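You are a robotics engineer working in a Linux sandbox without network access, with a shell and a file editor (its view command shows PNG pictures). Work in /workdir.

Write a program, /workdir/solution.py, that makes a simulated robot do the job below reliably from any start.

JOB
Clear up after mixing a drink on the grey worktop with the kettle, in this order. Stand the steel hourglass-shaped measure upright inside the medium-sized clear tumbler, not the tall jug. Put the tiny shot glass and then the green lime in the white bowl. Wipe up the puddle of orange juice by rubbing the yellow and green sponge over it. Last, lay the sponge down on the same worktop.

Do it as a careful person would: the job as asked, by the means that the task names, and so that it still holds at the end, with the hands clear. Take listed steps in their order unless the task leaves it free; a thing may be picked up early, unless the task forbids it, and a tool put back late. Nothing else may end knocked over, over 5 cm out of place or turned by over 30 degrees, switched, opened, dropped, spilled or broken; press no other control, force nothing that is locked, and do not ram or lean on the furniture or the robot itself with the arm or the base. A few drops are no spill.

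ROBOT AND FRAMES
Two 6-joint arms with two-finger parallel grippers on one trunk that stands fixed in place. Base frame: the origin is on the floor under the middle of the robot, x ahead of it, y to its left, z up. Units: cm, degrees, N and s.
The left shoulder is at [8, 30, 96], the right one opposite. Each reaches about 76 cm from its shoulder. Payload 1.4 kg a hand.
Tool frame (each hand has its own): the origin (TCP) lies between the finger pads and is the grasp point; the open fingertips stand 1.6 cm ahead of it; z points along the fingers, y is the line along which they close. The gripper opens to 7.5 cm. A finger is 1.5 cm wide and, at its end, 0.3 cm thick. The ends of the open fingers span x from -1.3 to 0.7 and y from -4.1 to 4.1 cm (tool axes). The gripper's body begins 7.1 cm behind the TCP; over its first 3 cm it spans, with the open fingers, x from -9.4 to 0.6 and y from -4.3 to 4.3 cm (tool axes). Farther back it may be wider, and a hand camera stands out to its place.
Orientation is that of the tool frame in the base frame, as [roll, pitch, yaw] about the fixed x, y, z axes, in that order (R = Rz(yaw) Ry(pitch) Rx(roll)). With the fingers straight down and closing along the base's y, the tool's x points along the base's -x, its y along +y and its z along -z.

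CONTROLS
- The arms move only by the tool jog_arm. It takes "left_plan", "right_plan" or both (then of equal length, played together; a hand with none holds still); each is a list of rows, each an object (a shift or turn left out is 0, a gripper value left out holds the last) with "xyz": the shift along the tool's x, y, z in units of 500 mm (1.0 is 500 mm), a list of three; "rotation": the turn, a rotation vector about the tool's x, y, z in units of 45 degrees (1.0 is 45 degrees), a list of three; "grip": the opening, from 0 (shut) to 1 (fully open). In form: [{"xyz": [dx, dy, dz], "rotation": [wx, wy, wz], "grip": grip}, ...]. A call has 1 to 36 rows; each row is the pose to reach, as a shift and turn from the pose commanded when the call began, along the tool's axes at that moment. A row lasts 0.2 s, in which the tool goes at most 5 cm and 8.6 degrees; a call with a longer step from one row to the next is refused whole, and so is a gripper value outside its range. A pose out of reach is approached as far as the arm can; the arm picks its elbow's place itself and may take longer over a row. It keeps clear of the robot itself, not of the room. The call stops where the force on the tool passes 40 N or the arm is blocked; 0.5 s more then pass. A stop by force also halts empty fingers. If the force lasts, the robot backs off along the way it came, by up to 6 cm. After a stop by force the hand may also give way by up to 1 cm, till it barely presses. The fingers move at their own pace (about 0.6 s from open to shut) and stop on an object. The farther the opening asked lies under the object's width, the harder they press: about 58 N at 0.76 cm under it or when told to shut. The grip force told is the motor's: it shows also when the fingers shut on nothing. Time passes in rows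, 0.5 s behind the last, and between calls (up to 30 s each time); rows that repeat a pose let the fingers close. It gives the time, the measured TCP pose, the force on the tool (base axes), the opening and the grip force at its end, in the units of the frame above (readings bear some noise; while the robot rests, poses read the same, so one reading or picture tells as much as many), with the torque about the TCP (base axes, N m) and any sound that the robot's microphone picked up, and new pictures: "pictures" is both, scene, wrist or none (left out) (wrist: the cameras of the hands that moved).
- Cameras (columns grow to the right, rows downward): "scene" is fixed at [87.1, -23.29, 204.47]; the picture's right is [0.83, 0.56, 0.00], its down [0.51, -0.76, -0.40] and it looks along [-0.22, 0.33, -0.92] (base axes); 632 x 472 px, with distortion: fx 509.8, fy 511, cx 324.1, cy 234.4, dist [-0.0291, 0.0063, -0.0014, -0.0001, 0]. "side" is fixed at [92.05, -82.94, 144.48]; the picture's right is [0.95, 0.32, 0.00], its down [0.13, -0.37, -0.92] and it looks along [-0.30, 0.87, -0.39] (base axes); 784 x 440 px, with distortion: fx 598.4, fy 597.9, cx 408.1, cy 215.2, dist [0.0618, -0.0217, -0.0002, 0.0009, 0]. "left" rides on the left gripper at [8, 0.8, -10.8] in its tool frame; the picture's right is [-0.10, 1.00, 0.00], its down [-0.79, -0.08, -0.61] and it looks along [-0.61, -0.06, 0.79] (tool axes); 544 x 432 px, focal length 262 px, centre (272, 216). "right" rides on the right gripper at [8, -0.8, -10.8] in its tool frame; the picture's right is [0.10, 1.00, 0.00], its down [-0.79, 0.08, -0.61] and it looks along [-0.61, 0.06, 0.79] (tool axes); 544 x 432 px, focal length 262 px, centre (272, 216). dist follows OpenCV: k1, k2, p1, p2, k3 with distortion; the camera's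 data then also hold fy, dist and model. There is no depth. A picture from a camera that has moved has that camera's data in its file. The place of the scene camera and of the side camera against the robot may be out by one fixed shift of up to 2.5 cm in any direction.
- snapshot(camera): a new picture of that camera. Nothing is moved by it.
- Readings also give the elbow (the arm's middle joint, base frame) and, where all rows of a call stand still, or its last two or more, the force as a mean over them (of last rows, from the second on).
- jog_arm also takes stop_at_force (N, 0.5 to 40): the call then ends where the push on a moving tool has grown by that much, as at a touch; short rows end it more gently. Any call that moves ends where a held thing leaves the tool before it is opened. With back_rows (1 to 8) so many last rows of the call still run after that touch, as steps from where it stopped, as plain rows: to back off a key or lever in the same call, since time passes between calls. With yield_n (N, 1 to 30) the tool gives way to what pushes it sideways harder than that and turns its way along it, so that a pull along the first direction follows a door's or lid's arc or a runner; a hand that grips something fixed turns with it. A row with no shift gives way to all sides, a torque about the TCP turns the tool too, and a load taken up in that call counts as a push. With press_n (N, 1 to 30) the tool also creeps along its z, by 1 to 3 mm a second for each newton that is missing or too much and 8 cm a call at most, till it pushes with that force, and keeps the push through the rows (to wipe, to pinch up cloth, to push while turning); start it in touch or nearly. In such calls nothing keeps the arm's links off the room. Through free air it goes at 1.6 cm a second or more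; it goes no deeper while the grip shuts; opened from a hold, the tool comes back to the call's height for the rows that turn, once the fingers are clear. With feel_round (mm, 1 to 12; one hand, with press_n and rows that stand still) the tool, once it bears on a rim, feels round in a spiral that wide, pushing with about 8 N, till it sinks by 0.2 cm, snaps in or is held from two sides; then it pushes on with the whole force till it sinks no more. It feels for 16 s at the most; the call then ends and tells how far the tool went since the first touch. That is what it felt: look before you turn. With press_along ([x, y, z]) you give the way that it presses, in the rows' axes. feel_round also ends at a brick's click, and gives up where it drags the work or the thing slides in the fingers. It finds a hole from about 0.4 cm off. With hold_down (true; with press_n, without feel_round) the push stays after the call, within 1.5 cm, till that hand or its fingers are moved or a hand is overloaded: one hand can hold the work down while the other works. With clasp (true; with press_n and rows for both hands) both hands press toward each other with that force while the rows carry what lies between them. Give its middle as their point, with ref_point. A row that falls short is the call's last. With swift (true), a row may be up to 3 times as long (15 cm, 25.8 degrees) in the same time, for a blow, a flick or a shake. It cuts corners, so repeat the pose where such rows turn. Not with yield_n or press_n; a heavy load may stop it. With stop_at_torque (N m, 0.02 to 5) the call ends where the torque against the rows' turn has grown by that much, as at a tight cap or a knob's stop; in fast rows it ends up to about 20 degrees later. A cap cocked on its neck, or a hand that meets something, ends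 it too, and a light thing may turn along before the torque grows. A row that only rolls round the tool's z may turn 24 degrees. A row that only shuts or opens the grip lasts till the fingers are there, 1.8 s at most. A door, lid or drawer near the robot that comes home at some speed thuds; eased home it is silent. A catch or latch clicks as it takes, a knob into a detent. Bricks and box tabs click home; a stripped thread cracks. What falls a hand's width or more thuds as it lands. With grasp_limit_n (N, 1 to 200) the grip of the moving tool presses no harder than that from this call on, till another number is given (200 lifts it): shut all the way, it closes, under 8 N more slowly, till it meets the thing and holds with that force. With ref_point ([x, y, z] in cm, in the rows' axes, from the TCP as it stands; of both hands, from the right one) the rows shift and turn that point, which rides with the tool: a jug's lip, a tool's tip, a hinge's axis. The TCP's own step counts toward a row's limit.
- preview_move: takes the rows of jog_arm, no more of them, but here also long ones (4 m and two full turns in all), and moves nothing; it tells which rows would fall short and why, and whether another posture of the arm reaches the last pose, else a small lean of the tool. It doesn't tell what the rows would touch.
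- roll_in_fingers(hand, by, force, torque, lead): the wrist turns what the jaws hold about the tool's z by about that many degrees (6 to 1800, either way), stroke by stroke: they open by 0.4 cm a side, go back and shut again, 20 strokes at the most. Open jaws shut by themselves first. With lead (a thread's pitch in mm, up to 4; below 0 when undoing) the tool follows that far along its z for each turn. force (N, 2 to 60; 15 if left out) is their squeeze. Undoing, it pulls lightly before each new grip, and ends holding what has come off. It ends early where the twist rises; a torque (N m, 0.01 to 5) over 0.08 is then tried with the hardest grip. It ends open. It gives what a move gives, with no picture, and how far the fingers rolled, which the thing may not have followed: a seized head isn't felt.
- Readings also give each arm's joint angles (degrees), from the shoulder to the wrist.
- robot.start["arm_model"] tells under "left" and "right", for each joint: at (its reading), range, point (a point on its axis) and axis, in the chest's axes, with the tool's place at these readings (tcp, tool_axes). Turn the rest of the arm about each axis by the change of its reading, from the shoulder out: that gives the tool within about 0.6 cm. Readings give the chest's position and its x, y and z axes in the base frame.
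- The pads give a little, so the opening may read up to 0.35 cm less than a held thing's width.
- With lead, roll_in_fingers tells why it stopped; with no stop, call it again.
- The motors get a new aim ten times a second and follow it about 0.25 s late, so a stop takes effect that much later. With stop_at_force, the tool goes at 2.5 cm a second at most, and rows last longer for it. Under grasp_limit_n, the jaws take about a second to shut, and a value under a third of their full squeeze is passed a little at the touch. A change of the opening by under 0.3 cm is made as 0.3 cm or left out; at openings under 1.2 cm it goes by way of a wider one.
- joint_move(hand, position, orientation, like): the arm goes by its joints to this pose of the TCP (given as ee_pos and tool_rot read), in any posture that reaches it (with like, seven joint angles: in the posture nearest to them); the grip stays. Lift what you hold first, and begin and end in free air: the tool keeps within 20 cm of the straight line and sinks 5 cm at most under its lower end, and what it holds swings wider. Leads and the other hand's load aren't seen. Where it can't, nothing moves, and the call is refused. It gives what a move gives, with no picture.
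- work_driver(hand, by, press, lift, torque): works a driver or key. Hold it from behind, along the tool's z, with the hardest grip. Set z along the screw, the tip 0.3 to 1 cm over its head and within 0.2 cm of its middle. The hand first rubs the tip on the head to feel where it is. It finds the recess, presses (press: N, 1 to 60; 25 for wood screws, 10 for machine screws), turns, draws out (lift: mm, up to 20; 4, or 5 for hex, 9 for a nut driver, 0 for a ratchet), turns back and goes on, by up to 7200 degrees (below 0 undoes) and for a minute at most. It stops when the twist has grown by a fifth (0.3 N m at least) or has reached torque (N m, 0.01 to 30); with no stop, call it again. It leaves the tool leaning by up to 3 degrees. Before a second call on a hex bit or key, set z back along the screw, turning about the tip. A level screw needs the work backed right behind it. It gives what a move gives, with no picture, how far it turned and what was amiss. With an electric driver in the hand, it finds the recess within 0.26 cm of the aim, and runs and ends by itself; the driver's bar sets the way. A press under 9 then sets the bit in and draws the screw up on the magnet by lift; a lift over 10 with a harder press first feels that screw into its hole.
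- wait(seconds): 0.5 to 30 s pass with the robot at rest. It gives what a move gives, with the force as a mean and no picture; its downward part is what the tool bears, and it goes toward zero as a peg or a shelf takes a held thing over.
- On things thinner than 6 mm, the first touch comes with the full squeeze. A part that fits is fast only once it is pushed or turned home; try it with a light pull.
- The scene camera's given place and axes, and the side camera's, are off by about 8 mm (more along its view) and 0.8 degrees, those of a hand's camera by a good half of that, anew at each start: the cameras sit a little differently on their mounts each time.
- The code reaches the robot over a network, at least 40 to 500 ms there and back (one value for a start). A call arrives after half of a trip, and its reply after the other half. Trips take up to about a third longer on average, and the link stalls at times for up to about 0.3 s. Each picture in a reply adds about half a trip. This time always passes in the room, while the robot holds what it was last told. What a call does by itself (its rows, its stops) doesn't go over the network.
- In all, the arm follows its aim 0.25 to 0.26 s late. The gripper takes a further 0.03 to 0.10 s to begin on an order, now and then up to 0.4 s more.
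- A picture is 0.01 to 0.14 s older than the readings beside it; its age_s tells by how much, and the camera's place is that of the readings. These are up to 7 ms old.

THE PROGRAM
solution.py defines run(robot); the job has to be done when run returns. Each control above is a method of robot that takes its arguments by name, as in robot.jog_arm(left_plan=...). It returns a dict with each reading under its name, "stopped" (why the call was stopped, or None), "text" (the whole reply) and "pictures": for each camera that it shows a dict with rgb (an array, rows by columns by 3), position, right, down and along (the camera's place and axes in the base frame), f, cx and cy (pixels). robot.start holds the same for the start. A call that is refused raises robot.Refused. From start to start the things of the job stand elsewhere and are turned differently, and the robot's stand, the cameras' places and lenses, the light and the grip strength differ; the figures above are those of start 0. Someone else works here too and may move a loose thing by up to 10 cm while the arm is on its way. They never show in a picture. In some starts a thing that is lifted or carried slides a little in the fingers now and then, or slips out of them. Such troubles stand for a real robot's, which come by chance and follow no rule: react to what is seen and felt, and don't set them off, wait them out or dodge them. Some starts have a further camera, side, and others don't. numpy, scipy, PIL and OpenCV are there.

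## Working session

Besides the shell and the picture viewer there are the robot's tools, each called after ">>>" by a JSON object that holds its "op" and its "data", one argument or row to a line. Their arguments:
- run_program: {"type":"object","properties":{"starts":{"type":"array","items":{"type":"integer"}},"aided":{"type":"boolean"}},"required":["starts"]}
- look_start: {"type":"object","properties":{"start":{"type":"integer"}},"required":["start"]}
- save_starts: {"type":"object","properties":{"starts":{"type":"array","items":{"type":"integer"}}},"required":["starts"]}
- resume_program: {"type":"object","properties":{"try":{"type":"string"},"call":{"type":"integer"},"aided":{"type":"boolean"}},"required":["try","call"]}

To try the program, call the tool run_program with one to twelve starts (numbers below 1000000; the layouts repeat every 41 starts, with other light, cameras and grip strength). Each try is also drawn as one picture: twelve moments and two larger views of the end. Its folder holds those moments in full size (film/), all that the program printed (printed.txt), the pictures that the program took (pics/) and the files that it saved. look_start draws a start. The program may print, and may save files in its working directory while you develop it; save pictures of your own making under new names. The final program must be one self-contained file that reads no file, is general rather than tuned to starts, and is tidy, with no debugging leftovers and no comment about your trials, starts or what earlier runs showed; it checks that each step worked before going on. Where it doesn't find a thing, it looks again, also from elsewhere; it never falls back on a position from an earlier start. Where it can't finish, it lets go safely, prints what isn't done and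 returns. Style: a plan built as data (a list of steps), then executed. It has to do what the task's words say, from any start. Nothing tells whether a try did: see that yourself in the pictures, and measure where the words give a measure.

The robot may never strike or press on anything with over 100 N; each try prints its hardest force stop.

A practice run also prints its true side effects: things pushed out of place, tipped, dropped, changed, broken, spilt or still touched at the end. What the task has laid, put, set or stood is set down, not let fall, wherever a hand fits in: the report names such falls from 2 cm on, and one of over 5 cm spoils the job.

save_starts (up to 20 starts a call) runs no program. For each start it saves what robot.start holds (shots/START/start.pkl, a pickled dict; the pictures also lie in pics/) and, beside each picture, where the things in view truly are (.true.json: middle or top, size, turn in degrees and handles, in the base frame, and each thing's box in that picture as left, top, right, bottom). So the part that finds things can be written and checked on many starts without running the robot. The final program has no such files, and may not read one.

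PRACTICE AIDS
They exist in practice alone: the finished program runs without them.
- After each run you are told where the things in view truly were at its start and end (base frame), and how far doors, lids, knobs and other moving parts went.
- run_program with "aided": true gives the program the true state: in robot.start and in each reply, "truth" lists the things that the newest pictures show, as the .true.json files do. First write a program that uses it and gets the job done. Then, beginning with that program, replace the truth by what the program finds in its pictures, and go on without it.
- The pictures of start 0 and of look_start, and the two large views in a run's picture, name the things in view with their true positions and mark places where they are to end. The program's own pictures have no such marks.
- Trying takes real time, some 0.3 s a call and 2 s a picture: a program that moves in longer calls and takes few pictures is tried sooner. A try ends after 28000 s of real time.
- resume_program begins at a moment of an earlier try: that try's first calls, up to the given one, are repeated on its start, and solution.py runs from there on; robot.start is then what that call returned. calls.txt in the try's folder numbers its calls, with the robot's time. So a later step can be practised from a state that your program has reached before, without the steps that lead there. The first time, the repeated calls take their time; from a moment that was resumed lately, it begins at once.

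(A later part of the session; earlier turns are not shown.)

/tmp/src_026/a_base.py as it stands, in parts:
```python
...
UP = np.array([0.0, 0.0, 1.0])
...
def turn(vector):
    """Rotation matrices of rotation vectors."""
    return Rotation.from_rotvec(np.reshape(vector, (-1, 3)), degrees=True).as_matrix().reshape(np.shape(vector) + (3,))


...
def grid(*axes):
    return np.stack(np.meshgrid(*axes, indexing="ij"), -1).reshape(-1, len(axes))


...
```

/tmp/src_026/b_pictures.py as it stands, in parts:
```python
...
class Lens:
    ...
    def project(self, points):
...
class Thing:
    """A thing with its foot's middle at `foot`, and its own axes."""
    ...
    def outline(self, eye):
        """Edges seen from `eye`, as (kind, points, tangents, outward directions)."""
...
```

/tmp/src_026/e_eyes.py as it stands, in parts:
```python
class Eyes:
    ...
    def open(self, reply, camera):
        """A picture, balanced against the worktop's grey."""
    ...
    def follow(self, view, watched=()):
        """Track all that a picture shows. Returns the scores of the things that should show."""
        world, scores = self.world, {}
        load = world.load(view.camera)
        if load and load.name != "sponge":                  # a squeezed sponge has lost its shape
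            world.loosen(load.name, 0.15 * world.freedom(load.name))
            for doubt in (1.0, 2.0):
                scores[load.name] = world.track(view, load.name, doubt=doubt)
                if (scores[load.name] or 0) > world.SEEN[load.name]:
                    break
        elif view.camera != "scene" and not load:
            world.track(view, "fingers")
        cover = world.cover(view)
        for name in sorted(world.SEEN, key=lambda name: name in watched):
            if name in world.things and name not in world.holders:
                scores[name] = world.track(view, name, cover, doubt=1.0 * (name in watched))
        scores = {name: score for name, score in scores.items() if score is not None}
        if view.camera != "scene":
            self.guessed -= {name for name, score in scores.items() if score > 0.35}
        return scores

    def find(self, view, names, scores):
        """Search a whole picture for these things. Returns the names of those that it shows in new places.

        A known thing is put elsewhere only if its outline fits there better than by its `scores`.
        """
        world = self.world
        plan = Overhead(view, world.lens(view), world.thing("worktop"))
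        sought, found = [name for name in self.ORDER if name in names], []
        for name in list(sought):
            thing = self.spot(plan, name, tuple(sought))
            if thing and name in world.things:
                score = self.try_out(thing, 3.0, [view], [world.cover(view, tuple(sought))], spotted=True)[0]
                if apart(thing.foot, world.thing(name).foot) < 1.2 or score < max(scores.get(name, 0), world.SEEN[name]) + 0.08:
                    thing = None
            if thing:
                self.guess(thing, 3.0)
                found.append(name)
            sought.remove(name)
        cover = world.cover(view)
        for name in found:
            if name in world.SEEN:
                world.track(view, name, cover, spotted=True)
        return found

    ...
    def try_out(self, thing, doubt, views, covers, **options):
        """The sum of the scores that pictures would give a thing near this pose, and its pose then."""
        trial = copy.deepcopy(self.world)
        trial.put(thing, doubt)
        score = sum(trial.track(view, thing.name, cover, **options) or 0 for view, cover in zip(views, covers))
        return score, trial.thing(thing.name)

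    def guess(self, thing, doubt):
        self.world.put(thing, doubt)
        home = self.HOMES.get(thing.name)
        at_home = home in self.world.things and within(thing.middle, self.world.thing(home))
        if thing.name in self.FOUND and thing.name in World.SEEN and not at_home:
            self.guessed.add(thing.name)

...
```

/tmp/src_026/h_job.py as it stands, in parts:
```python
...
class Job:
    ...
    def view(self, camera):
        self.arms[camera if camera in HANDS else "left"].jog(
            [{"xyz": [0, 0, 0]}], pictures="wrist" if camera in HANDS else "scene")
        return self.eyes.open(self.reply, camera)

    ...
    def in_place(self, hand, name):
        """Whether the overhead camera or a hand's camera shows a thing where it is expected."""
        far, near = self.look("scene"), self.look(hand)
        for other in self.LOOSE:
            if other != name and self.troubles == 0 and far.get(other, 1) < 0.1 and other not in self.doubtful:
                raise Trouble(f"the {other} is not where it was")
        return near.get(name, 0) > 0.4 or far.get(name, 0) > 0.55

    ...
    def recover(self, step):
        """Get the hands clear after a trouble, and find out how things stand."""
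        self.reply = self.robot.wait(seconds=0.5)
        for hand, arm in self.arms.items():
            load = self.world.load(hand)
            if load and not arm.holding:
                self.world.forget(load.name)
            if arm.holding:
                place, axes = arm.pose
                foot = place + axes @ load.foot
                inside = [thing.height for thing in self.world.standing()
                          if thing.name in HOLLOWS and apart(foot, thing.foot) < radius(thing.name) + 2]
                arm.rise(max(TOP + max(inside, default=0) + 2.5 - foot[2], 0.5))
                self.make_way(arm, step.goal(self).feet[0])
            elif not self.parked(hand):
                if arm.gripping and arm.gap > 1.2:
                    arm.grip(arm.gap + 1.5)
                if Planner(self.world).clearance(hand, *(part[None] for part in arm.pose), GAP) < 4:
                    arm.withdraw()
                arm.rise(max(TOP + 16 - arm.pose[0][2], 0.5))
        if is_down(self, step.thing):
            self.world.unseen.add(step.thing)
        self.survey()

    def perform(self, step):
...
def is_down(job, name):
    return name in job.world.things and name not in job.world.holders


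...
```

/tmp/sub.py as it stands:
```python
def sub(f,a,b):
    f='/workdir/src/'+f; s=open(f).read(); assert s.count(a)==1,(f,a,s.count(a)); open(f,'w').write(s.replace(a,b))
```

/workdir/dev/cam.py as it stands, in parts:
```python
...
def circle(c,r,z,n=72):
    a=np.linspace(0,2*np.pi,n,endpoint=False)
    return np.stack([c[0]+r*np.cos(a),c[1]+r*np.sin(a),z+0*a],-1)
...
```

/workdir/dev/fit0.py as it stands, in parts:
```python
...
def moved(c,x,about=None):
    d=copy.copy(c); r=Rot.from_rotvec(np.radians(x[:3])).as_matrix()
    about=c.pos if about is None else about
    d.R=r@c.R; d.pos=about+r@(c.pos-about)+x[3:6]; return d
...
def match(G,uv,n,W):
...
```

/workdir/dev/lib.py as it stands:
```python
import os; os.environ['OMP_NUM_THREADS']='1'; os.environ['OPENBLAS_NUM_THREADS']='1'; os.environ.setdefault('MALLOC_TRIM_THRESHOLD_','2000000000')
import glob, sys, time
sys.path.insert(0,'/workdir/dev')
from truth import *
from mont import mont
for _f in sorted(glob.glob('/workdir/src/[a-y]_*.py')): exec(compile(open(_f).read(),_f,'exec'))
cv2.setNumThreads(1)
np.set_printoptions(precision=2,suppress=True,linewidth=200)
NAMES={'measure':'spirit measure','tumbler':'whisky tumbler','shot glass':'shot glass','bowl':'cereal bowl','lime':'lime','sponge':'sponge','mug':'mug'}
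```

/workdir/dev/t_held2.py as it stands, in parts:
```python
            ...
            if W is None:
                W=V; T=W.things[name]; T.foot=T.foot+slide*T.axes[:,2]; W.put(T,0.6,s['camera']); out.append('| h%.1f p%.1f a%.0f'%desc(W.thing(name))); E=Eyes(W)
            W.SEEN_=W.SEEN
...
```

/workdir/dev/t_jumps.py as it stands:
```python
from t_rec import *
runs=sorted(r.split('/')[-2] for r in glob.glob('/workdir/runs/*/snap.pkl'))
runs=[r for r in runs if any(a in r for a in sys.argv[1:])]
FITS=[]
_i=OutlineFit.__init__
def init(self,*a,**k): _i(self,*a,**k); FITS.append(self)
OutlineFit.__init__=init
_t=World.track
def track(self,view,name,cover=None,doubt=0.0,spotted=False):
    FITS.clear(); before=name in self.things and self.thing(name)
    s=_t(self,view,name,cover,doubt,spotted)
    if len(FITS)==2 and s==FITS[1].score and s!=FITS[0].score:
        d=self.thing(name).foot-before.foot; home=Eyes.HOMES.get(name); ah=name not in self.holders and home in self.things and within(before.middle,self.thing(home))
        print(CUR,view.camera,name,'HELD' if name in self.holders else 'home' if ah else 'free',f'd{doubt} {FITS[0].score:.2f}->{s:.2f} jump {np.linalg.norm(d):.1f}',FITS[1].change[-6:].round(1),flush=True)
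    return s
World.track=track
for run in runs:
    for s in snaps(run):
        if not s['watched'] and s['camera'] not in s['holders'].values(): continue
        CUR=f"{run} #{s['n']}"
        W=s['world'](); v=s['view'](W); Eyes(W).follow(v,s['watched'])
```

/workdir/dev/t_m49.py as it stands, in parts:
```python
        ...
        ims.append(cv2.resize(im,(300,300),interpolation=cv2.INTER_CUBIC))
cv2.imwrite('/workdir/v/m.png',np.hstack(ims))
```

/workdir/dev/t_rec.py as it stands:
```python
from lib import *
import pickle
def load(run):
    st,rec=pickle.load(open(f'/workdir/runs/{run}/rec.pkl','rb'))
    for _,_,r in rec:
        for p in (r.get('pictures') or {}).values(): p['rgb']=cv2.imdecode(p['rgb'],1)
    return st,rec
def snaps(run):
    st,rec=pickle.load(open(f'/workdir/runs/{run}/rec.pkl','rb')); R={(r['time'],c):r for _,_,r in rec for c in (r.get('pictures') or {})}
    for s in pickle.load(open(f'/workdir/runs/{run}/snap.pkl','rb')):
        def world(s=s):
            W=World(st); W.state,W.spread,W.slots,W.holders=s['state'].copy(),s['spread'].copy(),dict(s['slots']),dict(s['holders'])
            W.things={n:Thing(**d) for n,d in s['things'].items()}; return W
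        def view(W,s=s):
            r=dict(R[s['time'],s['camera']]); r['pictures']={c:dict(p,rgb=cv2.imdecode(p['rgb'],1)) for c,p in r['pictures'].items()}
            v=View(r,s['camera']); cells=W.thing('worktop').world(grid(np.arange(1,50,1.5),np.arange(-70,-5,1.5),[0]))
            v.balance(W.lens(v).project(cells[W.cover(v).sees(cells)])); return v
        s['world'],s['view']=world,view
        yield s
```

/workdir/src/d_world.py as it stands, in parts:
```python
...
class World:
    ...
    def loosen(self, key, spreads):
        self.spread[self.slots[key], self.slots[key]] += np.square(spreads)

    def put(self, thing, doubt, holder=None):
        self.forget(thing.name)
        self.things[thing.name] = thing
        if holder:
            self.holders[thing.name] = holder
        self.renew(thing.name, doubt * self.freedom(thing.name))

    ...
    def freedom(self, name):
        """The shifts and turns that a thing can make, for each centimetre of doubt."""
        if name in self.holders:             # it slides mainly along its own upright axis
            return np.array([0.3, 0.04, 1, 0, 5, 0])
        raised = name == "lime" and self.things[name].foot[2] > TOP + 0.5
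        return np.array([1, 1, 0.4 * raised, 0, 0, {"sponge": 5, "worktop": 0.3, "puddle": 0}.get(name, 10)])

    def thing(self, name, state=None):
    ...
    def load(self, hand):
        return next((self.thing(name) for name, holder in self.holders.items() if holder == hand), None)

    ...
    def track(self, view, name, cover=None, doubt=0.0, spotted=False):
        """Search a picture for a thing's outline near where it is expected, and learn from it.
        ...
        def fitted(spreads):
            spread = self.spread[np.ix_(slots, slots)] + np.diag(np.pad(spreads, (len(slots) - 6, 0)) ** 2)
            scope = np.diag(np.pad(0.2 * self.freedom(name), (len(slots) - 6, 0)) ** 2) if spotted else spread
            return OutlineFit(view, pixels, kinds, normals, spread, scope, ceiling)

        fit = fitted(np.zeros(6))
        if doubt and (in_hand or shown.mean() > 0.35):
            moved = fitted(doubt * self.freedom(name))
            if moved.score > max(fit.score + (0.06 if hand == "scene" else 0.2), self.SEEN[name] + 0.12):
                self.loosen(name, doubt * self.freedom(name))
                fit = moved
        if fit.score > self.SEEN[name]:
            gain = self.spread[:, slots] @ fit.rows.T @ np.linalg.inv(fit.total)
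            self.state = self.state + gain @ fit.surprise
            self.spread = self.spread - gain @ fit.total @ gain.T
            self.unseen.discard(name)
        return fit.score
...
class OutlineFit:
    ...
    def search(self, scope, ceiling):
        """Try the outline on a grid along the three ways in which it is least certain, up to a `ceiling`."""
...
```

```bash
cd /workdir; cat > dev/t_slid.py <<'E'
from t_rec import *
def desc(L):
    a=L.axes[:,2]; e=np.cross([0,1,0],a); 
    return -L.foot@a, L.foot@e, np.degrees(np.arctan2(a[0],-a[2]))
tiles=[]
for arg in sys.argv[1:]:
  run,ns=arg.split(':'); ns=[int(n) for n in ns.split(',')]; first={}
  for s in snaps(run):
    name=next((n for n,h in s['holders'].items() if h==s['camera']),None)
    if not name: first={}; continue
    if name not in first: first[name]=Thing(**s['things'][name])
    if s['n'] not in ns: continue
    W=s['world'](); v=s['view'](W); L=first[name]; res=[]
    for drop,swing in grid([0,0.8,1.6,2.4],[-15,0,15]):
        R=turn(np.array([0,swing,0.])); T=Thing(name,R@(L.foot-drop*L.axes[:,2]),R@L.axes)
        X=copy.deepcopy(W); X.put(T,0.6,s['camera']); sc=X.track(v,name); res.append((sc or 0,drop,swing,X.thing(name)))
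    res.sort(key=lambda r:-r[0])
    print(run,s['n'],name,'h%.1f p%.1f a%.0f'%desc(L),' | '.join('(%d) %.1f/%d h%.1f p%.1f a%.0f'%((r[0]*100,r[1],r[2])+desc(r[3])) for r in res[:5]))
    im=np.ascontiguousarray(v.reply['pictures'][v.camera]['rgb'][...,::-1]).copy(); im=cv2.resize(im,None,fx=2,fy=2,interpolation=cv2.INTER_CUBIC)
    lens=W.lens(v,in_hand=True); P=np.vstack([e[1] for e in res[0][3].outline(lens.place)])
    for p in lens.project(P): cv2.circle(im,tuple(int(x) for x in np.round((p+.25)*16)),10,(0,0,255),-1,cv2.LINE_AA,3)
    tiles.append(cv2.putText(im[80:640,350:750].copy(),f"{run} {s['n']}",(5,20),0,.6,(0,255,255),2))
while len(tiles)%4: tiles.append(tiles[0]*0)
cv2.imwrite('/workdir/v/m.png',np.vstack([np.hstack(tiles[i:i+4]) for i in range(0,len(tiles),4)]))
E
cd dev; python3 t_slid.py 026_start61:19,21,23 019_start37:21 023_start53:13 020_start51:21,22 020_start45:22
```

```text
026_start61 19 shot glass h4.2 p0.1 a-52 (42) 2.4/-15 h6.1 p-0.0 a-35 | (40) 0.8/-15 h6.0 p0.1 a-36 | (39) 1.6/-15 h6.1 p0.1 a-37 | (29) 0.0/-15 h4.2 p0.1 a-37 | (26) 2.4/0 h6.6 p0.1 a-52
026_start61 21 shot glass h4.2 p0.1 a-52 (34) 2.4/-15 h6.2 p0.2 a-36 | (32) 1.6/-15 h6.1 p0.2 a-36 | (28) 0.8/-15 h5.0 p0.1 a-37 | (14) 0.0/-15 h4.2 p0.1 a-37 | (12) 0.0/0 h4.2 p0.1 a-52
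026_start61 23 shot glass h4.2 p0.1 a-52 (46) 0.8/0 h5.5 p0.1 a-53 | (44) 2.4/-15 h6.0 p0.1 a-38 | (44) 1.6/0 h5.6 p0.1 a-51 | (44) 1.6/-15 h6.1 p0.0 a-38 | (41) 0.0/0 h5.5 p0.0 a-52
019_start37 21 shot glass h4.0 p0.1 a-52 (54) 0.0/0 h5.5 p0.1 a-54 | (52) 0.8/0 h5.5 p0.2 a-55 | (49) 1.6/15 h5.5 p0.3 a-57 | (45) 1.6/0 h5.4 p0.0 a-51 | (38) 2.4/0 h5.5 p-0.0 a-48
023_start53 13 measure h7.2 p0.2 a-39 (58) 1.6/0 h8.9 p0.1 a-38 | (55) 0.8/0 h8.9 p0.0 a-37 | (53) 2.4/0 h9.1 p0.1 a-37 | (51) 1.6/15 h8.6 p0.3 a-57 | (46) 0.0/0 h8.9 p-0.0 a-36
020_start51 21 shot glass h5.1 p0.1 a-60 (40) 0.0/0 h5.1 p-0.2 a-62 | (40) 0.8/0 h5.2 p-0.0 a-67 | (39) 0.0/15 h5.3 p0.1 a-72 | (35) 0.8/15 h5.5 p0.1 a-78 | (18) 0.8/-15 h5.9 p0.1 a-45
020_start51 22 shot glass h5.1 p0.1 a-60 (34) 0.0/0 h4.9 p0.0 a-61 | (24) 0.0/15 h5.1 p0.1 a-75 | (20) 0.8/0 h5.9 p0.1 a-60 | (20) 1.6/15 h6.7 p0.1 a-75 | (16) 0.8/15 h5.9 p0.1 a-75
020_start45 22 shot glass h4.6 p-0.0 a-53 (31) 0.0/-15 h4.1 p-0.6 a-44 | (31) 0.0/0 h4.4 p-0.1 a-52 | (26) 0.8/0 h5.4 p-0.0 a-53 | (21) 0.8/15 h5.4 p-0.0 a-68 | (20) 0.0/15 h4.6 p-0.0 a-68
```

View /workdir/v/m.png

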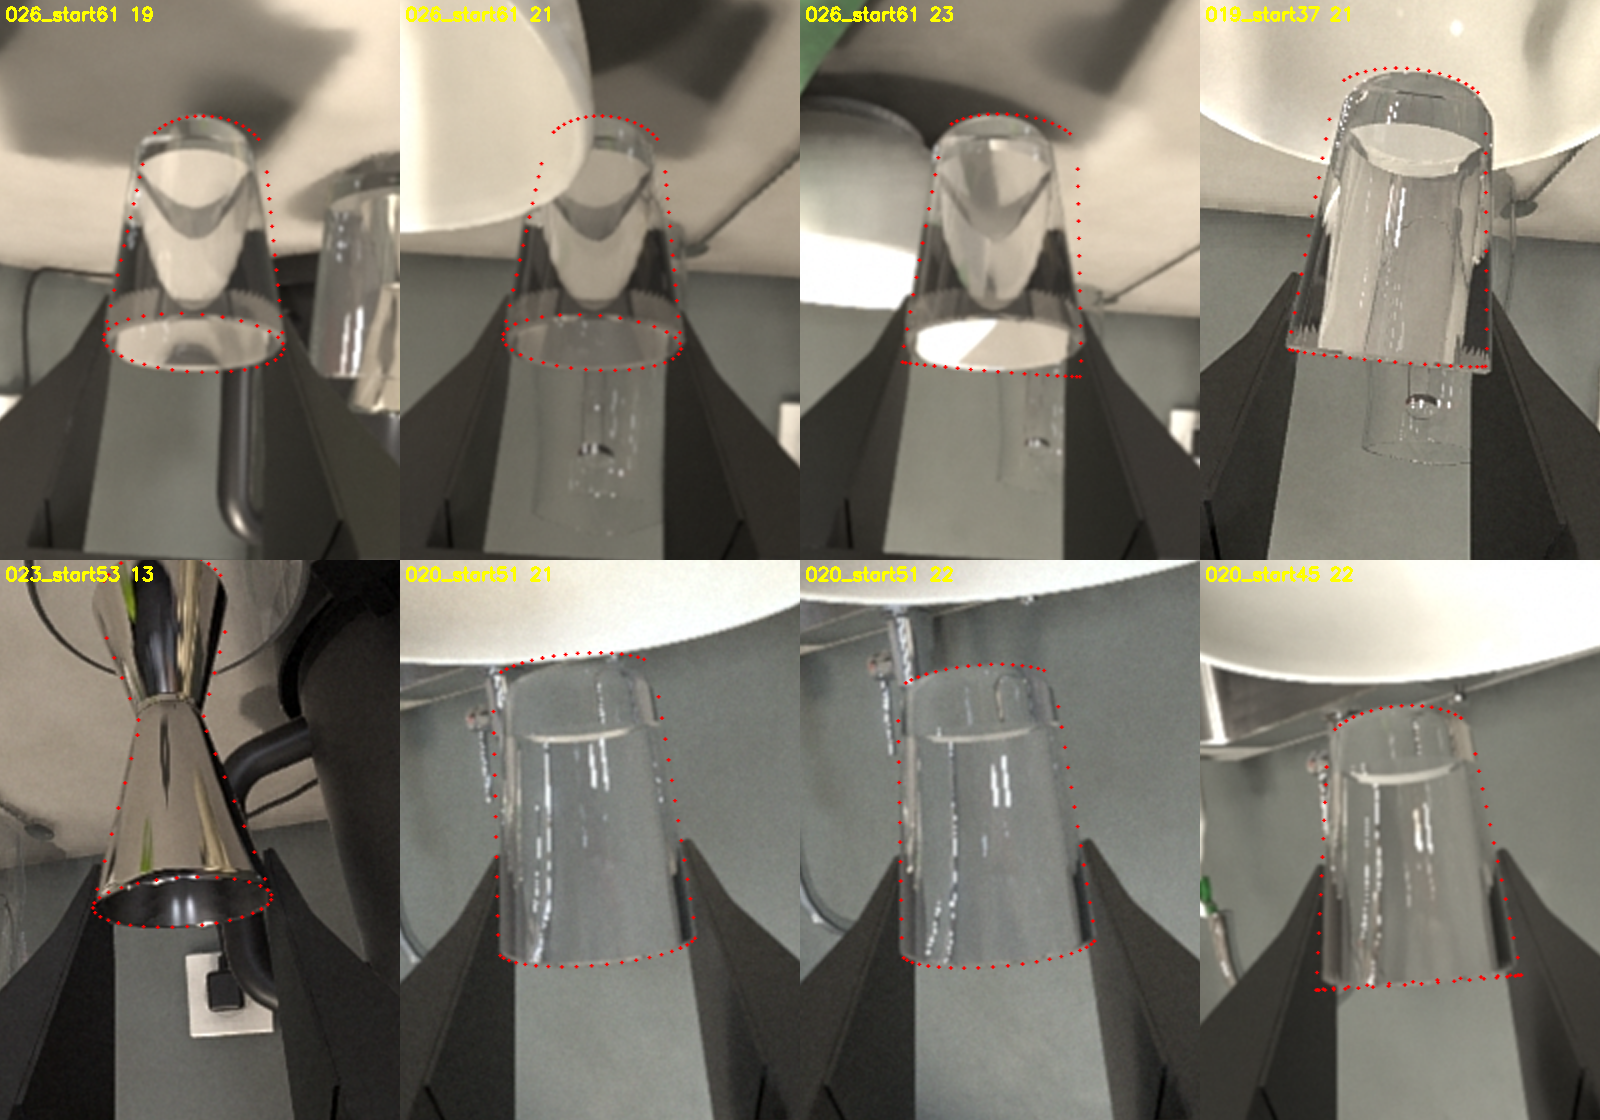

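```bash
cd /tmp; cat > e2.py <<'E'
from sub import sub
sub('e_eyes.py', '''            world.loosen(load.name, 0.15 * world.freedom(load.name))
            for doubt in (1.0, 2.0):
                scores[load.name] = world.track(view, load.name, doubt=doubt)
                if (scores[load.name] or 0) > world.SEEN[load.name]:
                    break
''', '''            scores[load.name] = self.follow_load(view, load)
''')
sub('e_eyes.py', '''    def find(self, view, names, scores):''', '''    def follow_load(self, view, load):
        """Track what a hand holds. If that shows poorly, try it slid down and swung in the fingers."""
        world = self.world
        world.loosen(load.name, 0.15 * world.freedom(load.name))
        score = world.track(view, load.name, doubt=1.0) or 0
        if score < world.SEEN[load.name] + 0.12:
            poses = [Thing(load.name, swing @ load.world(-slide * UP), swing @ load.axes)
                     for slide in (0, 1, 2) for swing in turn(np.outer([-15, 0, 15], [0, 1, 0]))]
            best, slid = max((self.try_out(pose, 0.6, [view], [None]) for pose in poses), key=lambda fit: fit[0])
            if best > max(score + 0.12, world.SEEN[load.name] + 0.03):
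                world.put(slid, 0.3, view.camera)
                return best
        return score

    def find(self, view, names, scores):''')
sub('e_eyes.py', '''        trial.put(thing, doubt)
''', '''        trial.put(thing, doubt, trial.holders.get(thing.name))
''')
sub('d_world.py', '''            if moved.score > max(fit.score + (0.06 if hand == "scene" else 0.2), self.SEEN[name] + 0.12):''',
'''            margin = max(0.06 if hand == "scene" else 0.2, 0.08 * np.linalg.norm(moved.change[-6:-3]))
            if moved.score > max(fit.score + margin, self.SEEN[name] + 0.12):''')
E
python3 e2.py; cd /workdir/dev; python3 t_held2.py shot_glass 026 024 023 020 019_start37 2>&1 | cut -c1-150 ;  SLIDE=1.5 python3 t_held2.py shot_glass 026 020 2>&1 | cut -c1-150
```

```text
020 132 | h6.2 p0.8 a-65 > (54) h6.3 p0.7 a-64 > (46) h6.2 p0.7 a-64 > (53) h6.2 p0.7 a-64
020 42 | h4.6 p0.1 a-45 > (58) h4.5 p0.4 a-45 > (61) h4.4 p0.4 a-45 > (68) h4.4 p0.3 a-45
020 43 | h5.1 p0.3 a-60 > (60) h5.1 p0.3 a-65 > (46) h5.1 p0.4 a-66 > (46) h5.1 p0.3 a-66
020 44 | h4.4 p-0.0 a-57 > (63) h3.9 p0.2 a-53 > (52) h3.8 p0.3 a-55 > (42) h3.8 p0.4 a-55
020 45 | h4.6 p-0.0 a-53 > (60) h4.5 p-0.1 a-54 > (56) h4.4 p-0.1 a-54 > (27) h4.4 p-0.1 a-54
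020 51 | h5.1 p0.1 a-60 > (53) h4.9 p0.2 a-60 > (49) h5.2 p-0.1 a-68 > (21) h5.2 p-0.1 a-68
020 88 | h4.3 p-0.1 a-45 > (50) h3.8 p-0.2 a-46 > (71) h4.0 p-0.2 a-46 > (63) h4.0 p-0.1 a-46
020 89 | h6.2 p0.6 a-45 > (36) h6.1 p0.4 a-44 > (56) h6.0 p0.4 a-43 > (61) h6.0 p0.4 a-43
020 98 | h5.6 p0.8 a-62 > (61) h5.6 p0.6 a-63 > (55) h5.5 p0.6 a-62 > (55) h5.5 p0.5 a-61
023 128 | h6.7 p0.5 a-66 > (63) h6.2 p0.4 a-66 > (55) h6.2 p0.4 a-65 > (58) h6.2 p0.4 a-65
023 49 | h4.5 p0.1 a-53 > (54) h3.8 p-0.0 a-55 > (48) h3.8 p-0.0 a-54 > (47) h3.8 p-0.1 a-53
023 53 | h4.6 p-0.1 a-55 > (43) h4.5 p-0.0 a-51 > (63) h4.6 p-0.1 a-52 > (55) h4.6 p-0.1 a-53
024 128 | h5.7 p0.6 a-65 > (58) h5.7 p0.3 a-65 > | h5.4 p0.6 a-105 > (60) h5.2 p0.6 a-104 > (-18) h5.2 p0.6 a-104 > (-19) h5.2 p0.6 a-104
024 14 | h4.5 p0.2 a-45 > (64) h4.4 p0.3 a-45 > | h3.8 p-0.1 a40 > (70) h3.8 p-0.0 a45 > (62) h3.6 p0.0 a45 > (58) h3.5 p0.0 a45
024 27 | h4.6 p0.1 a-40 > (56) h4.2 p-0.0 a-43 > | h3.8 p0.3 a-56 > (51) h3.8 p0.2 a-53 > (61) h3.8 p0.2 a-54 > (63) h3.8 p0.2 a-54
024 30 | h4.4 p0.1 a-60 > (67) h3.9 p0.6 a-57 > | h4.5 p0.1 a-40 > (61) h4.1 p0.0 a-37 > (53) h4.1 p0.0 a-39 > (48) h4.1 p0.0 a-39
024 49 | h4.3 p-0.1 a-55 > (53) h4.2 p0.5 a-54 > | h5.7 p1.3 a-95 > (56) h5.7 p1.5 a-100
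024 53 | h4.8 p-0.1 a-55 > (57) h4.3 p0.2 a-53 > | h4.0 p0.7 a-38 > (31) h4.8 p0.7 a-44 > (9) h4.8 p0.7 a-44 > (33) h5.1 p0.7 a-60
026 52 | h4.5 p0.1 a-49 > (48) h3.7 p-0.1 a-48 > (66) h3.6 p-0.2 a-48 > (65) h3.6 p-0.2 a-48
026 54 | h4.4 p-0.1 a-45 > (58) h3.8 p-0.1 a-44 > (69) h3.8 p-0.2 a-44 > (64) h3.8 p-0.2 a-44
026 55 | h4.5 p0.1 a-45 > (53) h4.3 p0.2 a-44 > (59) h4.3 p0.2 a-44 > (55) h4.3 p0.1 a-44
026 56 | h4.4 p0.0 a-40 > (56) h3.9 p-0.2 a-43 > (52) h3.7 p-0.2 a-42 > (51) h3.6 p-0.3 a-42
026 58 | h4.5 p0.1 a-40 > (60) h4.4 p-0.2 a-39 > (64) h4.3 p-0.2 a-40 > (64) h4.3 p-0.2 a-40
026 59 | h5.5 p0.1 a-60 > (67) h4.8 p0.1 a-58 > (67) h4.7 p0.1 a-57 > (66) h4.7 p0.1 a-58
026 60 | h4.2 p-0.0 a-52 > (60) h4.0 p-0.2 a-51 > (66) h4.1 p-0.2 a-52 > (47) h4.0 p-0.2 a-51
026 61 | h4.2 p0.1 a-52 > (38) h6.0 p0.0 a-36 > (32) h6.1 p0.1 a-35 > (42) h6.1 p0.0 a-36 > (31) h6.0 p0.1 a-35 > (41) h5.9 p0.0 a-36
026 63 | h4.1 p-0.1 a-50 > (56) h4.0 p-0.1 a-51 > (53) h4.0 p-0.2 a-51 > (53) h4.0 p-0.2 a-50
026 64 | h4.2 p-0.0 a-40 > (52) h4.0 p-0.1 a-39 > (62) h4.0 p-0.2 a-39 > (61) h4.0 p-0.2 a-39
026 65 | h4.7 p0.1 a-55 > (45) h4.5 p-0.1 a-57 > (60) h4.5 p-0.3 a-57 > (55) h4.5 p-0.2 a-58
020 132 | h4.7 p0.8 a-65 > (52) h6.2 p0.7 a-64 > (47) h6.2 p0.7 a-63 > (55) h6.2 p0.7 a-64
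020 42 | h3.1 p0.1 a-45 > (60) h4.3 p0.1 a-42 > (57) h4.4 p0.2 a-44 > (69) h4.4 p0.2 a-44
020 43 | h3.6 p0.3 a-60 > (61) h5.1 p0.2 a-64 > (44) h5.1 p0.3 a-64 > (48) h5.1 p0.3 a-64
020 44 | h2.9 p-0.0 a-57 > (70) h3.9 p0.3 a-55 > (52) h3.8 p0.4 a-55 > (36) h3.9 p0.4 a-56
020 45 | h3.1 p-0.0 a-53 > (57) h4.4 p-0.1 a-54 > (56) h4.4 p-0.0 a-54 > (27) h4.4 p-0.0 a-54
020 51 | h3.6 p0.1 a-60 > (48) h4.9 p0.2 a-60 > (47) h5.1 p-0.2 a-65 > (36) h4.8 p-0.3 a-54
020 88 | h2.8 p-0.1 a-45 > (49) h3.8 p-0.3 a-44 > (70) h4.0 p-0.1 a-44 > (63) h4.0 p-0.0 a-44
020 89 | h4.7 p0.6 a-45 > (34) h6.1 p0.4 a-45 > (57) h6.0 p0.4 a-43 > (61) h6.1 p0.4 a-43
020 98 | h4.1 p0.8 a-62 > (58) h5.6 p0.7 a-64 > (55) h5.5 p0.6 a-63 > (55) h5.5 p0.6 a-62
026 52 | h3.0 p0.1 a-49 > (48) h3.7 p-0.1 a-49 > (66) h3.6 p-0.1 a-49 > (65) h3.6 p-0.1 a-49
026 54 | h2.9 p-0.1 a-45 > (58) h3.7 p-0.2 a-45 > (69) h3.8 p-0.3 a-45 > (63) h3.8 p-0.2 a-44
026 55 | h3.0 p0.1 a-45 > (47) h4.2 p-0.0 a-46 > (59) h4.3 p0.1 a-45 > (57) h4.3 p0.1 a-44
026 56 | h2.9 p0.0 a-40 > (55) h3.9 p-0.2 a-42 > (50) h3.7 p-0.4 a-41 > (48) h3.6 p-0.5 a-42
026 58 | h3.0 p0.1 a-40 > (59) h4.4 p-0.2 a-39 > (64) h4.3 p-0.2 a-39 > (64) h4.3 p-0.3 a-40
026 59 | h4.0 p0.1 a-60 > (67) h4.8 p0.1 a-58 > (66) h4.7 p0.1 a-57 > (66) h4.7 p0.1 a-57
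026 60 | h2.7 p-0.0 a-52 > (64) h4.1 p-0.3 a-52 > (67) h4.1 p-0.2 a-52 > (47) h4.0 p-0.2 a-51
026 61 | h2.7 p0.1 a-52 > (-10) h2.7 p0.1 a-52 > (5) h2.7 p0.1 a-52 > (42) h6.1 p-0.0 a-37 > (34) h5.9 p-0.1 a-38 > (38) h5.9 p-0.1 a-37
026 63 | h2.6 p-0.1 a-50 > (56) h4.0 p-0.1 a-52 > (54) h4.0 p-0.2 a-52 > (49) h4.0 p-0.2 a-51
026 64 | h2.7 p-0.0 a-40 > (57) h4.0 p-0.1 a-39 > (62) h4.0 p-0.2 a-39 > (60) h4.0 p-0.2 a-39
026 65 | h3.2 p0.1 a-55 > (46) h4.5 p-0.1 a-56 > (63) h4.5 p-0.3 a-56 > (56) h4.5 p-0.2 a-57
```

```bash
cd /workdir; python3 - <<'E'
import glob,re
rows=[]
for f in sorted(glob.glob('runs/0[12][0-9]_*/log.txt')):
    run=f.split('/')[1]
    if run[:3]<'018': continue
    L=[l for l in open(f) if not re.match(r' *\d+ t',l)]
    for i,l in enumerate(L):
        m=re.match(r'== take (\w+)',l)
        if m and i+2<len(L) and ' scene ' in L[i+1]:
            k=m.group(1)[:3]
            g=lambda s:(lambda x:int(x.group(1)) if x else None)(re.search(k+r'(-?\d+)',s))
            far,near=g(L[i+1]),g(L[i+2])
            if near is None or near<=40: print(run,k,'far',far,'near',near,'| next',L[i+3][:60].strip())
E
```

```text
018_start14 sho far None near 40 | next #18 scene pud74 lim76 spo75 bow81 wor86 mea87 tum91 sho82
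018_start23 sho far None near -21 | next #18 scene pud73 lim75 spo74 bow80 wor81 mea86 tum86 sho1
018_start27 mea far None near 38 | next #10 scene pud74 lim75 spo76 bow85 wor79 mea85 tum91 sho69
018_start27 sho far None near -17 | next #22 scene pud74 lim75 bow85 wor79 mea78 tum90 sho-4
018_start27 sho far None near 35 | next #28 scene pud75 lim74 bow85 wor79 mea78 tum90 sho60
019_start31 mea far 90 near 29 | next #10 left wor41 mea47 tum34 sho49  J[0.9 1.4 2.6 0.2 -0.2 -
019_start31 sho far None near -14 | next #20 scene pud74 lim76 spo75 bow80 wor81 mea87 tum86 sho-1
020_start44 sho far 13 near 4 | next #18 scene pud75 lim75 spo75 bow76 wor78 mea78 tum87 sho78
023_start53 sho far 50 near 40 | next #18 right wor50 mea59 tum39 sho31  J[10.8 -2.0 -2.0 -0.0 0
024_start128 sho far 61 near 39 | next #37 right pud57 lim70 bow89 mea12 tum-3 sho57  J[1.1 -0.3
024_start14 sho far 62 near 37 | next #33 left pud69 lim59 spo48 bow59 mea23 tum80 sho50  J[-1.4
024_start27 mea far None near 38 | next #10 scene pud74 lim75 spo76 bow85 wor79 mea85 tum91 sho69
024_start30 sho far -4 near -18 | next #20 scene pud73 lim74 spo74 bow47 wor75 mea85 tum90 sho-4
024_start30 sho far 30 near -9 | next #30 scene pud76 lim71 spo74 bow47 wor73 mea86 tum90 sho74
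024_start53 sho far 50 near -5 | next #18 scene pud74 lim75 spo73 bow60 wor77 mea55 tum82 sho71
024_start53 sho far -18 near -6 | next #30 scene pud74 lim75 spo74 bow68 wor77 mea57 tum81 sho-10
024_start53 sho far 3 near -11 | next #35 scene pud75 lim75 spo74 bow67 wor77 mea56 tum82 sho23
024_start53 sho far 6 near -6 | next #40 scene pud75 lim75 spo74 bow66 wor77 mea56 tum82 sho22
025_start14 mea far 7 near 11 | next #21 scene pud73 lim76 spo75 bow81 wor86 mea15 tum91 sho82
025_start14 mea far 25 near -1 | next #36 scene pud73 lim76 spo75 bow81 wor86 mea3 tum91 sho83
025_start14 mea far None near 11 | next #51 scene pud73 lim76 spo75 bow81 wor86 mea8 tum91 sho83
025_start14 mea far 1 near 3 | next #67 scene pud73 lim76 spo75 bow81 wor86 mea-6 tum91 sho82
025_start14 mea far 3 near -5 | next #83 scene pud73 lim76 spo75 bow81 wor86 mea-9 tum91 sho82
025_start14 mea far 0 near 8 | next !! TROUBLE the left arm was stopped: out of reach
025_start27 mea far None near 40 | next #10 scene pud74 lim75 spo76 bow85 wor79 mea84 tum91 sho68
025_start53 sho far 52 near 36 | next #27 scene pud74 lim75 spo73 bow60 wor77 mea54 tum81 sho72
026_start58 sho far -23 near 4 | next #18 scene pud39 lim75 spo73 bow56 wor78 mea67 tum81 sho-3
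026_start59 mea far 88 near 30 | next #10 left wor30 mea52 tum59 sho42  J[3.6 2.1 -2.7 -0.2 0.3
026_start66 mea far 52 near -5 | next #10 scene pud73 lim75 spo73 bow64 wor83 mea80 tum86 sho74
026_start66 mea far 44 near 10 | next #16 scene pud73 lim75 spo73 bow61 wor83 mea81 tum86 sho74
026_start66 mea far 33 near 7 | next #22 scene pud73 lim75 spo73 bow59 wor82 mea81 tum86 sho75
026_start66 mea far 41 near 10 | next #28 scene pud73 lim75 spo73 bow59 wor82 mea81 tum86 sho74
026_start66 mea far 38 near 13 | next #34 scene pud73 lim75 spo73 bow58 wor82 mea81 tum86 sho75
026_start66 mea far 39 near 16 | next #40 scene pud73 lim75 spo73 bow58 wor82 mea81 tum86 sho75
026_start66 mea far 38 near 5 | next #46 scene pud73 lim75 spo73 bow57 wor82 mea81 tum86 sho75
026_start66 mea far 40 near 17 | next #52 scene pud73 lim75 spo73 bow57 wor82 mea81 tum86 sho75
026_start66 mea far 33 near 10 | next #58 scene pud73 lim75 spo73 bow57 wor82 mea81 tum86 sho75
026_start66 mea far 40 near 16 | next #64 scene pud73 lim75 spo73 bow57 wor82 mea81 tum86 sho75
```

```bash
cd /workdir; python3 - <<'E'
import glob,re
rows=[]
for f in sorted(glob.glob('runs/0[12][0-9]_*/log.txt')):
    run=f.split('/')[1]
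    if run[:3]<'018': continue
    L=[l for l in open(f) if not re.match(r' *\d+ t',l)]
    cur=None
    for i,l in enumerate(L):
        m=re.match(r'== take (\w+)',l)
        if m: cur=m.group(1)
        if re.match(r'== (set_down|wipe)',l) and cur:
            j=i+1
            if l.startswith('== wipe'):
                continue
            if j+1<len(L) and ' scene ' in L[j]:
                k={'measure':'tum','shot':'bow','lime':'bow','sponge':'wor'}[cur]
                g=lambda s:(lambda x:int(x.group(1)) if x else None)(re.search(k+r'(-?\d+)',s))
                far,near=g(L[j]),g(L[j+1])
                if near is not None and near<=30: print(run,k,'far',far,'near',near,'| next',L[j+2][:60].strip())
E
grep -v "^ *[0-9]* t" runs/024_start53/log.txt | sed -n 20,32p | cut -c1-150
```

```text
024_start128 bow far 58 near 23 | next #33 left sho-19 spo14 bow20  J[-0.0 -1.5 1.1 0.1 -0.1 -0.2
026_start61 bow far -15 near 20 | next #22 scene pud74 lim75 spo70 bow6 wor87 mea90 tum86
026_start61 bow far -18 near 0 | next #28 scene pud72 lim75 spo49 bow6 wor86 mea90 tum86
  #14 left mea50 wor74 tum91 sho50  J[1.9 0.4 -3.0 -0.3 0.4 -0.1] held [5.0 -0.0 5.8][-36.2 -0.1 -44.4]
 37 grip  {'grip': 0.6666666666666666} gaps 4.99 7.5 0.2 0.0 
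== survey
  #15 scene pud74 wor77 lim75 spo74 bow55 mea55 tum82 sho75  spo>[43.0 -22.3 91.0] mea>[56.1 19.7 92.5]
== take shot glass 
  #16 scene lim75 spo73 bow46 wor77 mea54 tum83 sho50 
  #17 right wor63 mea46 tum35 sho-5  J[11.3 -1.5 -1.6 -0.2 0.1 0.2] pud>[45.4 -5.3 91.0] bow>[57.4 -14.0 91.0] sho>[61.6 2.8 91.0]
  #18 scene pud74 lim75 spo73 bow60 wor77 mea55 tum82 sho71 
  #19 right bow81 wor73 mea13 tum61 sho45  J[11.0 -1.5 -1.9 -0.3 -0.1 0.1]
  #20 right wor52 mea55 tum56 sho28  J[11.2 -1.4 -1.8 -0.3 -0.0 0.1]
 53 grip 35 {'grip': 0.0} gaps 4.99 4.46 0.0 30.7 
  #21 right sho57 bow85 mea37 tum-4  J[10.8 -1.6 -1.7 -0.3 -0.1 0.1] P[-0.1 -0.3 -0.1 0.6 -0.2 -0.0] held [3.3 -0.0 2.7][-45.6 0.3 -34.6]
!! TROUBLE the right arm was stopped: stopped in row 14 (right hand): the force on the tool passed its limit at 40 N (the readings are from after the 
```

```bash
cd /tmp; cat > e3.py <<'E'
from sub import sub
sub('h_job.py', '''        """Whether the overhead camera or a hand's camera shows a thing where it is expected."""''','''        """Whether a hand's camera shows a thing where it is expected, or the overhead one does unopposed."""''')
sub('h_job.py', '''        return near.get(name, 0) > 0.4 or far.get(name, 0) > 0.55''','''        return near.get(name, 0) > 0.4 or (far.get(name, 0) > 0.55 and near.get(name, 1) > 0.18)''')
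sub('h_job.py', '''        if is_down(self, step.thing):
            self.world.unseen.add(step.thing)
''','''        if is_down(self, step.thing):
            self.eyes.guess(self.world.thing(step.thing), 0.6)
            self.world.unseen.add(step.thing)
''')
E
python3 e3.py; cd /workdir; ./build.sh; cd dev; timeout 300 python3 t_jumps.py 026_start66 026_start56 026_start63 023_; cd ..; grep -v "^ *[0-9]* t" runs/026_start63/log.txt | sed -n 12,32p | cut -c1-170; sed -n 25,50p runs/026_start63/log.txt | grep "^ *[0-9]* t"
```

```text
2034 solution.py
023_start128 #38 scene lime home d1.0 0.17->0.68 jump 3.3 [ 0.9  3.2 -0.2  0.   0.  32.7]
023_start128 #38 scene shot glass home d1.0 0.07->0.59 jump 1.2 [ 0.6  1.1  0.   0.   0.  -0.1]
023_start49 #39 scene shot glass home d1.0 0.58->0.75 jump 0.4 [0.3 0.3 0.  0.  0.  0. ]
023_start53 #13 left measure HELD d1.0 -0.29->0.64 jump 1.6 [-0.3 -0.  -1.6  0.  -2.3  0. ]
023_start53 #23 scene measure home d1.0 0.58->0.64 jump 0.7 [0.5 0.5 0.  0.  0.  0. ]
023_start53 #41 scene bowl free d1.0 0.58->0.68 jump 0.1 [-0.1 -0.   0.   0.   0.  -0.2]
026_start56 #7 scene shot glass free d1.0 0.65->0.76 jump 0.2 [-0.1  0.2  0.   0.   0.   0. ]
026_start56 #15 scene shot glass free d1.0 0.58->0.76 jump 0.3 [-0.1  0.2  0.   0.   0.   0. ]
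026_start56 #23 scene shot glass home d1.0 0.45->0.52 jump 0.6 [ 0.1  0.6  0.   0.   0.  -0.1]
026_start56 #31 scene bowl free d1.0 0.20->0.71 jump 0.7 [ 0.7 -0.3  0.   0.   0.   1.6]
026_start63 #23 scene measure home d1.0 0.28->0.87 jump 1.4 [ 1.3  0.5  0.   0.   0.  -0.3]
026_start63 #23 scene tumbler free d1.0 0.74->0.85 jump 1.2 [ 1.1  0.4  0.   0.   0.  -0. ]
026_start63 #31 scene shot glass home d1.0 0.28->0.80 jump 0.5 [ 0.4  0.3  0.   0.   0.  -0.1]
026_start66 #4 left shot glass free d1.0 0.20->0.57 jump 0.2 [ 0.2 -0.2  0.   0.   0.  10. ]
026_start66 #13 scene measure free d1.0 0.65->0.81 jump 0.8 [-0.2  0.8  0.   0.   0.   0.1]
  #8 scene pud75 lim75 spo76 bow81 wor79 tum86 sho74 
  #9 left pud73 lim73 bow72 wor70 mea72 tum70 sho44  J[2.1 -1.7 -1.1 -0.1 -0.4 -0.2]
  #10 left pud74 lim73 spo58 bow40 wor57 mea67 tum65 sho36  J[2.1 -1.8 -1.3 -0.1 -0.4 -0.2]
 25 grip 35 {'grip': 0.0} gaps 4.21 7.51 32.5 0.2 
  #11 left mea65 pud74 lim72 spo61 bow61 tum77  J[2.0 -1.9 -1.2 -0.2 -0.4 -0.2] held [5.1 -0.0 5.9][-37.3 -0.0 -43.5]
== set_down  
  #12 scene pud75 lim75 spo76 bow81 wor79 sho80 
  #13 left mea59 lim70 bow88 wor75 tum94 sho30  J[2.2 -2.1 -1.5 -0.2 -0.4 -0.2] held [5.0 -0.0 6.0][-36.6 -0.0 -44.1]
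  #14 left mea57 lim69 bow87 wor74 tum94 sho28  J[2.3 -2.1 -1.7 -0.2 -0.4 -0.1] held [5.1 -0.0 6.1][-36.7 -0.0 -44.0]
 38 grip  {'grip': 0.6666666666666666} gaps 4.99 7.51 0.0 0.1 
== survey
  #15 scene pud75 wor79 lim75 spo76 bow80 mea88 tum86 sho73  mea>[56.4 25.0 92.5]
== take shot glass 
  #16 scene pud74 lim75 spo76 bow80 wor79 mea89 tum88 
  #17 left wor78 sho53  J[2.2 -2.1 -1.8 -0.3 -0.3 -0.2]
  #18 left bow90 wor25 sho63  J[2.1 -2.1 -1.7 -0.4 -0.3 -0.2]
 51 grip 35 {'grip': 0.0} gaps 4.52 7.51 33.3 0.1 
  #19 left sho57 bow91 wor77  J[2.1 -2.1 -1.7 -0.5 -0.3 -0.2] held [3.2 -0.0 2.4][-44.8 -0.0 -35.7]
== set_down  
  #20 scene lim74 spo76 bow82 wor79 mea29 tum78 
  #21 left sho54 bow66  J[2.3 -2.2 -1.9 -0.4 -0.4 -0.2] held [3.2 -0.0 2.4][-44.6 -0.0 -36.0]
 22 t59 l to [38.0 27.1 102.0] L40 err [0.0 0.6 -0.9] mm [0.1 0.3 0.4] F [1.1 0.4 2.0] gap 6.41 
 24 t62 l to [38.6 26.9 98.8] L40 err [0.1 0.7 1.1] mm [-0.1 -0.2 -0.1] F [-2.4 -2.0 -1.1] gap 6.41 
 26 t66 l to [38.6 27.0 104.9] L40 err [-0.9 -0.9 -1.0] mm [0.2 0.4 -0.3] F [-2.5 0.1 -2.6] gap 4.21 
 28 t72 l to [56.1 25.1 109.4] L41 err [1.1 1.3 1.4] mm [-0.0 -0.5 0.2] F [-7.0 1.4 -6.4] gap 4.18 
 31 t77 l to [56.2 25.1 109.5] L39 err [-0.1 0.7 0.2] mm [0.1 0.4 0.2] F [-4.1 0.3 -3.2] gap 4.18 
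 33 t80 l to [56.3 25.1 109.5] L39 err [1.1 -0.1 -8.7] mm [-0.0 1.1 -0.1] F [5.5 -0.6 2.8] gap 4.18 
 34 t81 l to [56.3 25.1 109.5] L39 err [-0.0 0.2 -4.2] mm [-0.2 0.7 0.1] F [-0.4 0.0 -2.5] gap 4.18 
 35 t84 l to [56.3 25.1 103.4] L41 err [-1.2 -0.4 6.8] mm [-0.3 -0.7 -0.2] F [5.0 0.6 2.8] gap 4.18 
 36 t85 l to [56.3 25.1 101.9] L40 err [-0.2 -1.0 1.7] mm [-0.2 -0.2 -0.1] F [5.2 0.7 0.9] gap 4.18 
 37 t87 l to [56.3 25.1 100.4] L40 err [0.5 -0.5 1.8] mm [0.0 -0.4 -0.0] F [6.0 1.2 1.8] gap 4.18 
 39 t90 l to [54.4 25.3 106.9] L41 err [1.5 0.5 3.7] mm [0.0 -0.9 0.2] F [0.1 -0.8 -2.5] gap 4.99 
 40 t94 l to [27.4 30.0 110.7] L46 err [-1.4 0.7 1.2] mm [0.3 -0.4 0.1] F [1.2 -0.8 2.0] gap 4.99 
 42 t116 l to [64.5 17.3 101.4] L50 err [0.4 -0.2 0.7] mm [0.1 -0.3 0.1] F [-7.3 2.0 -2.8] gap 6.79 
```

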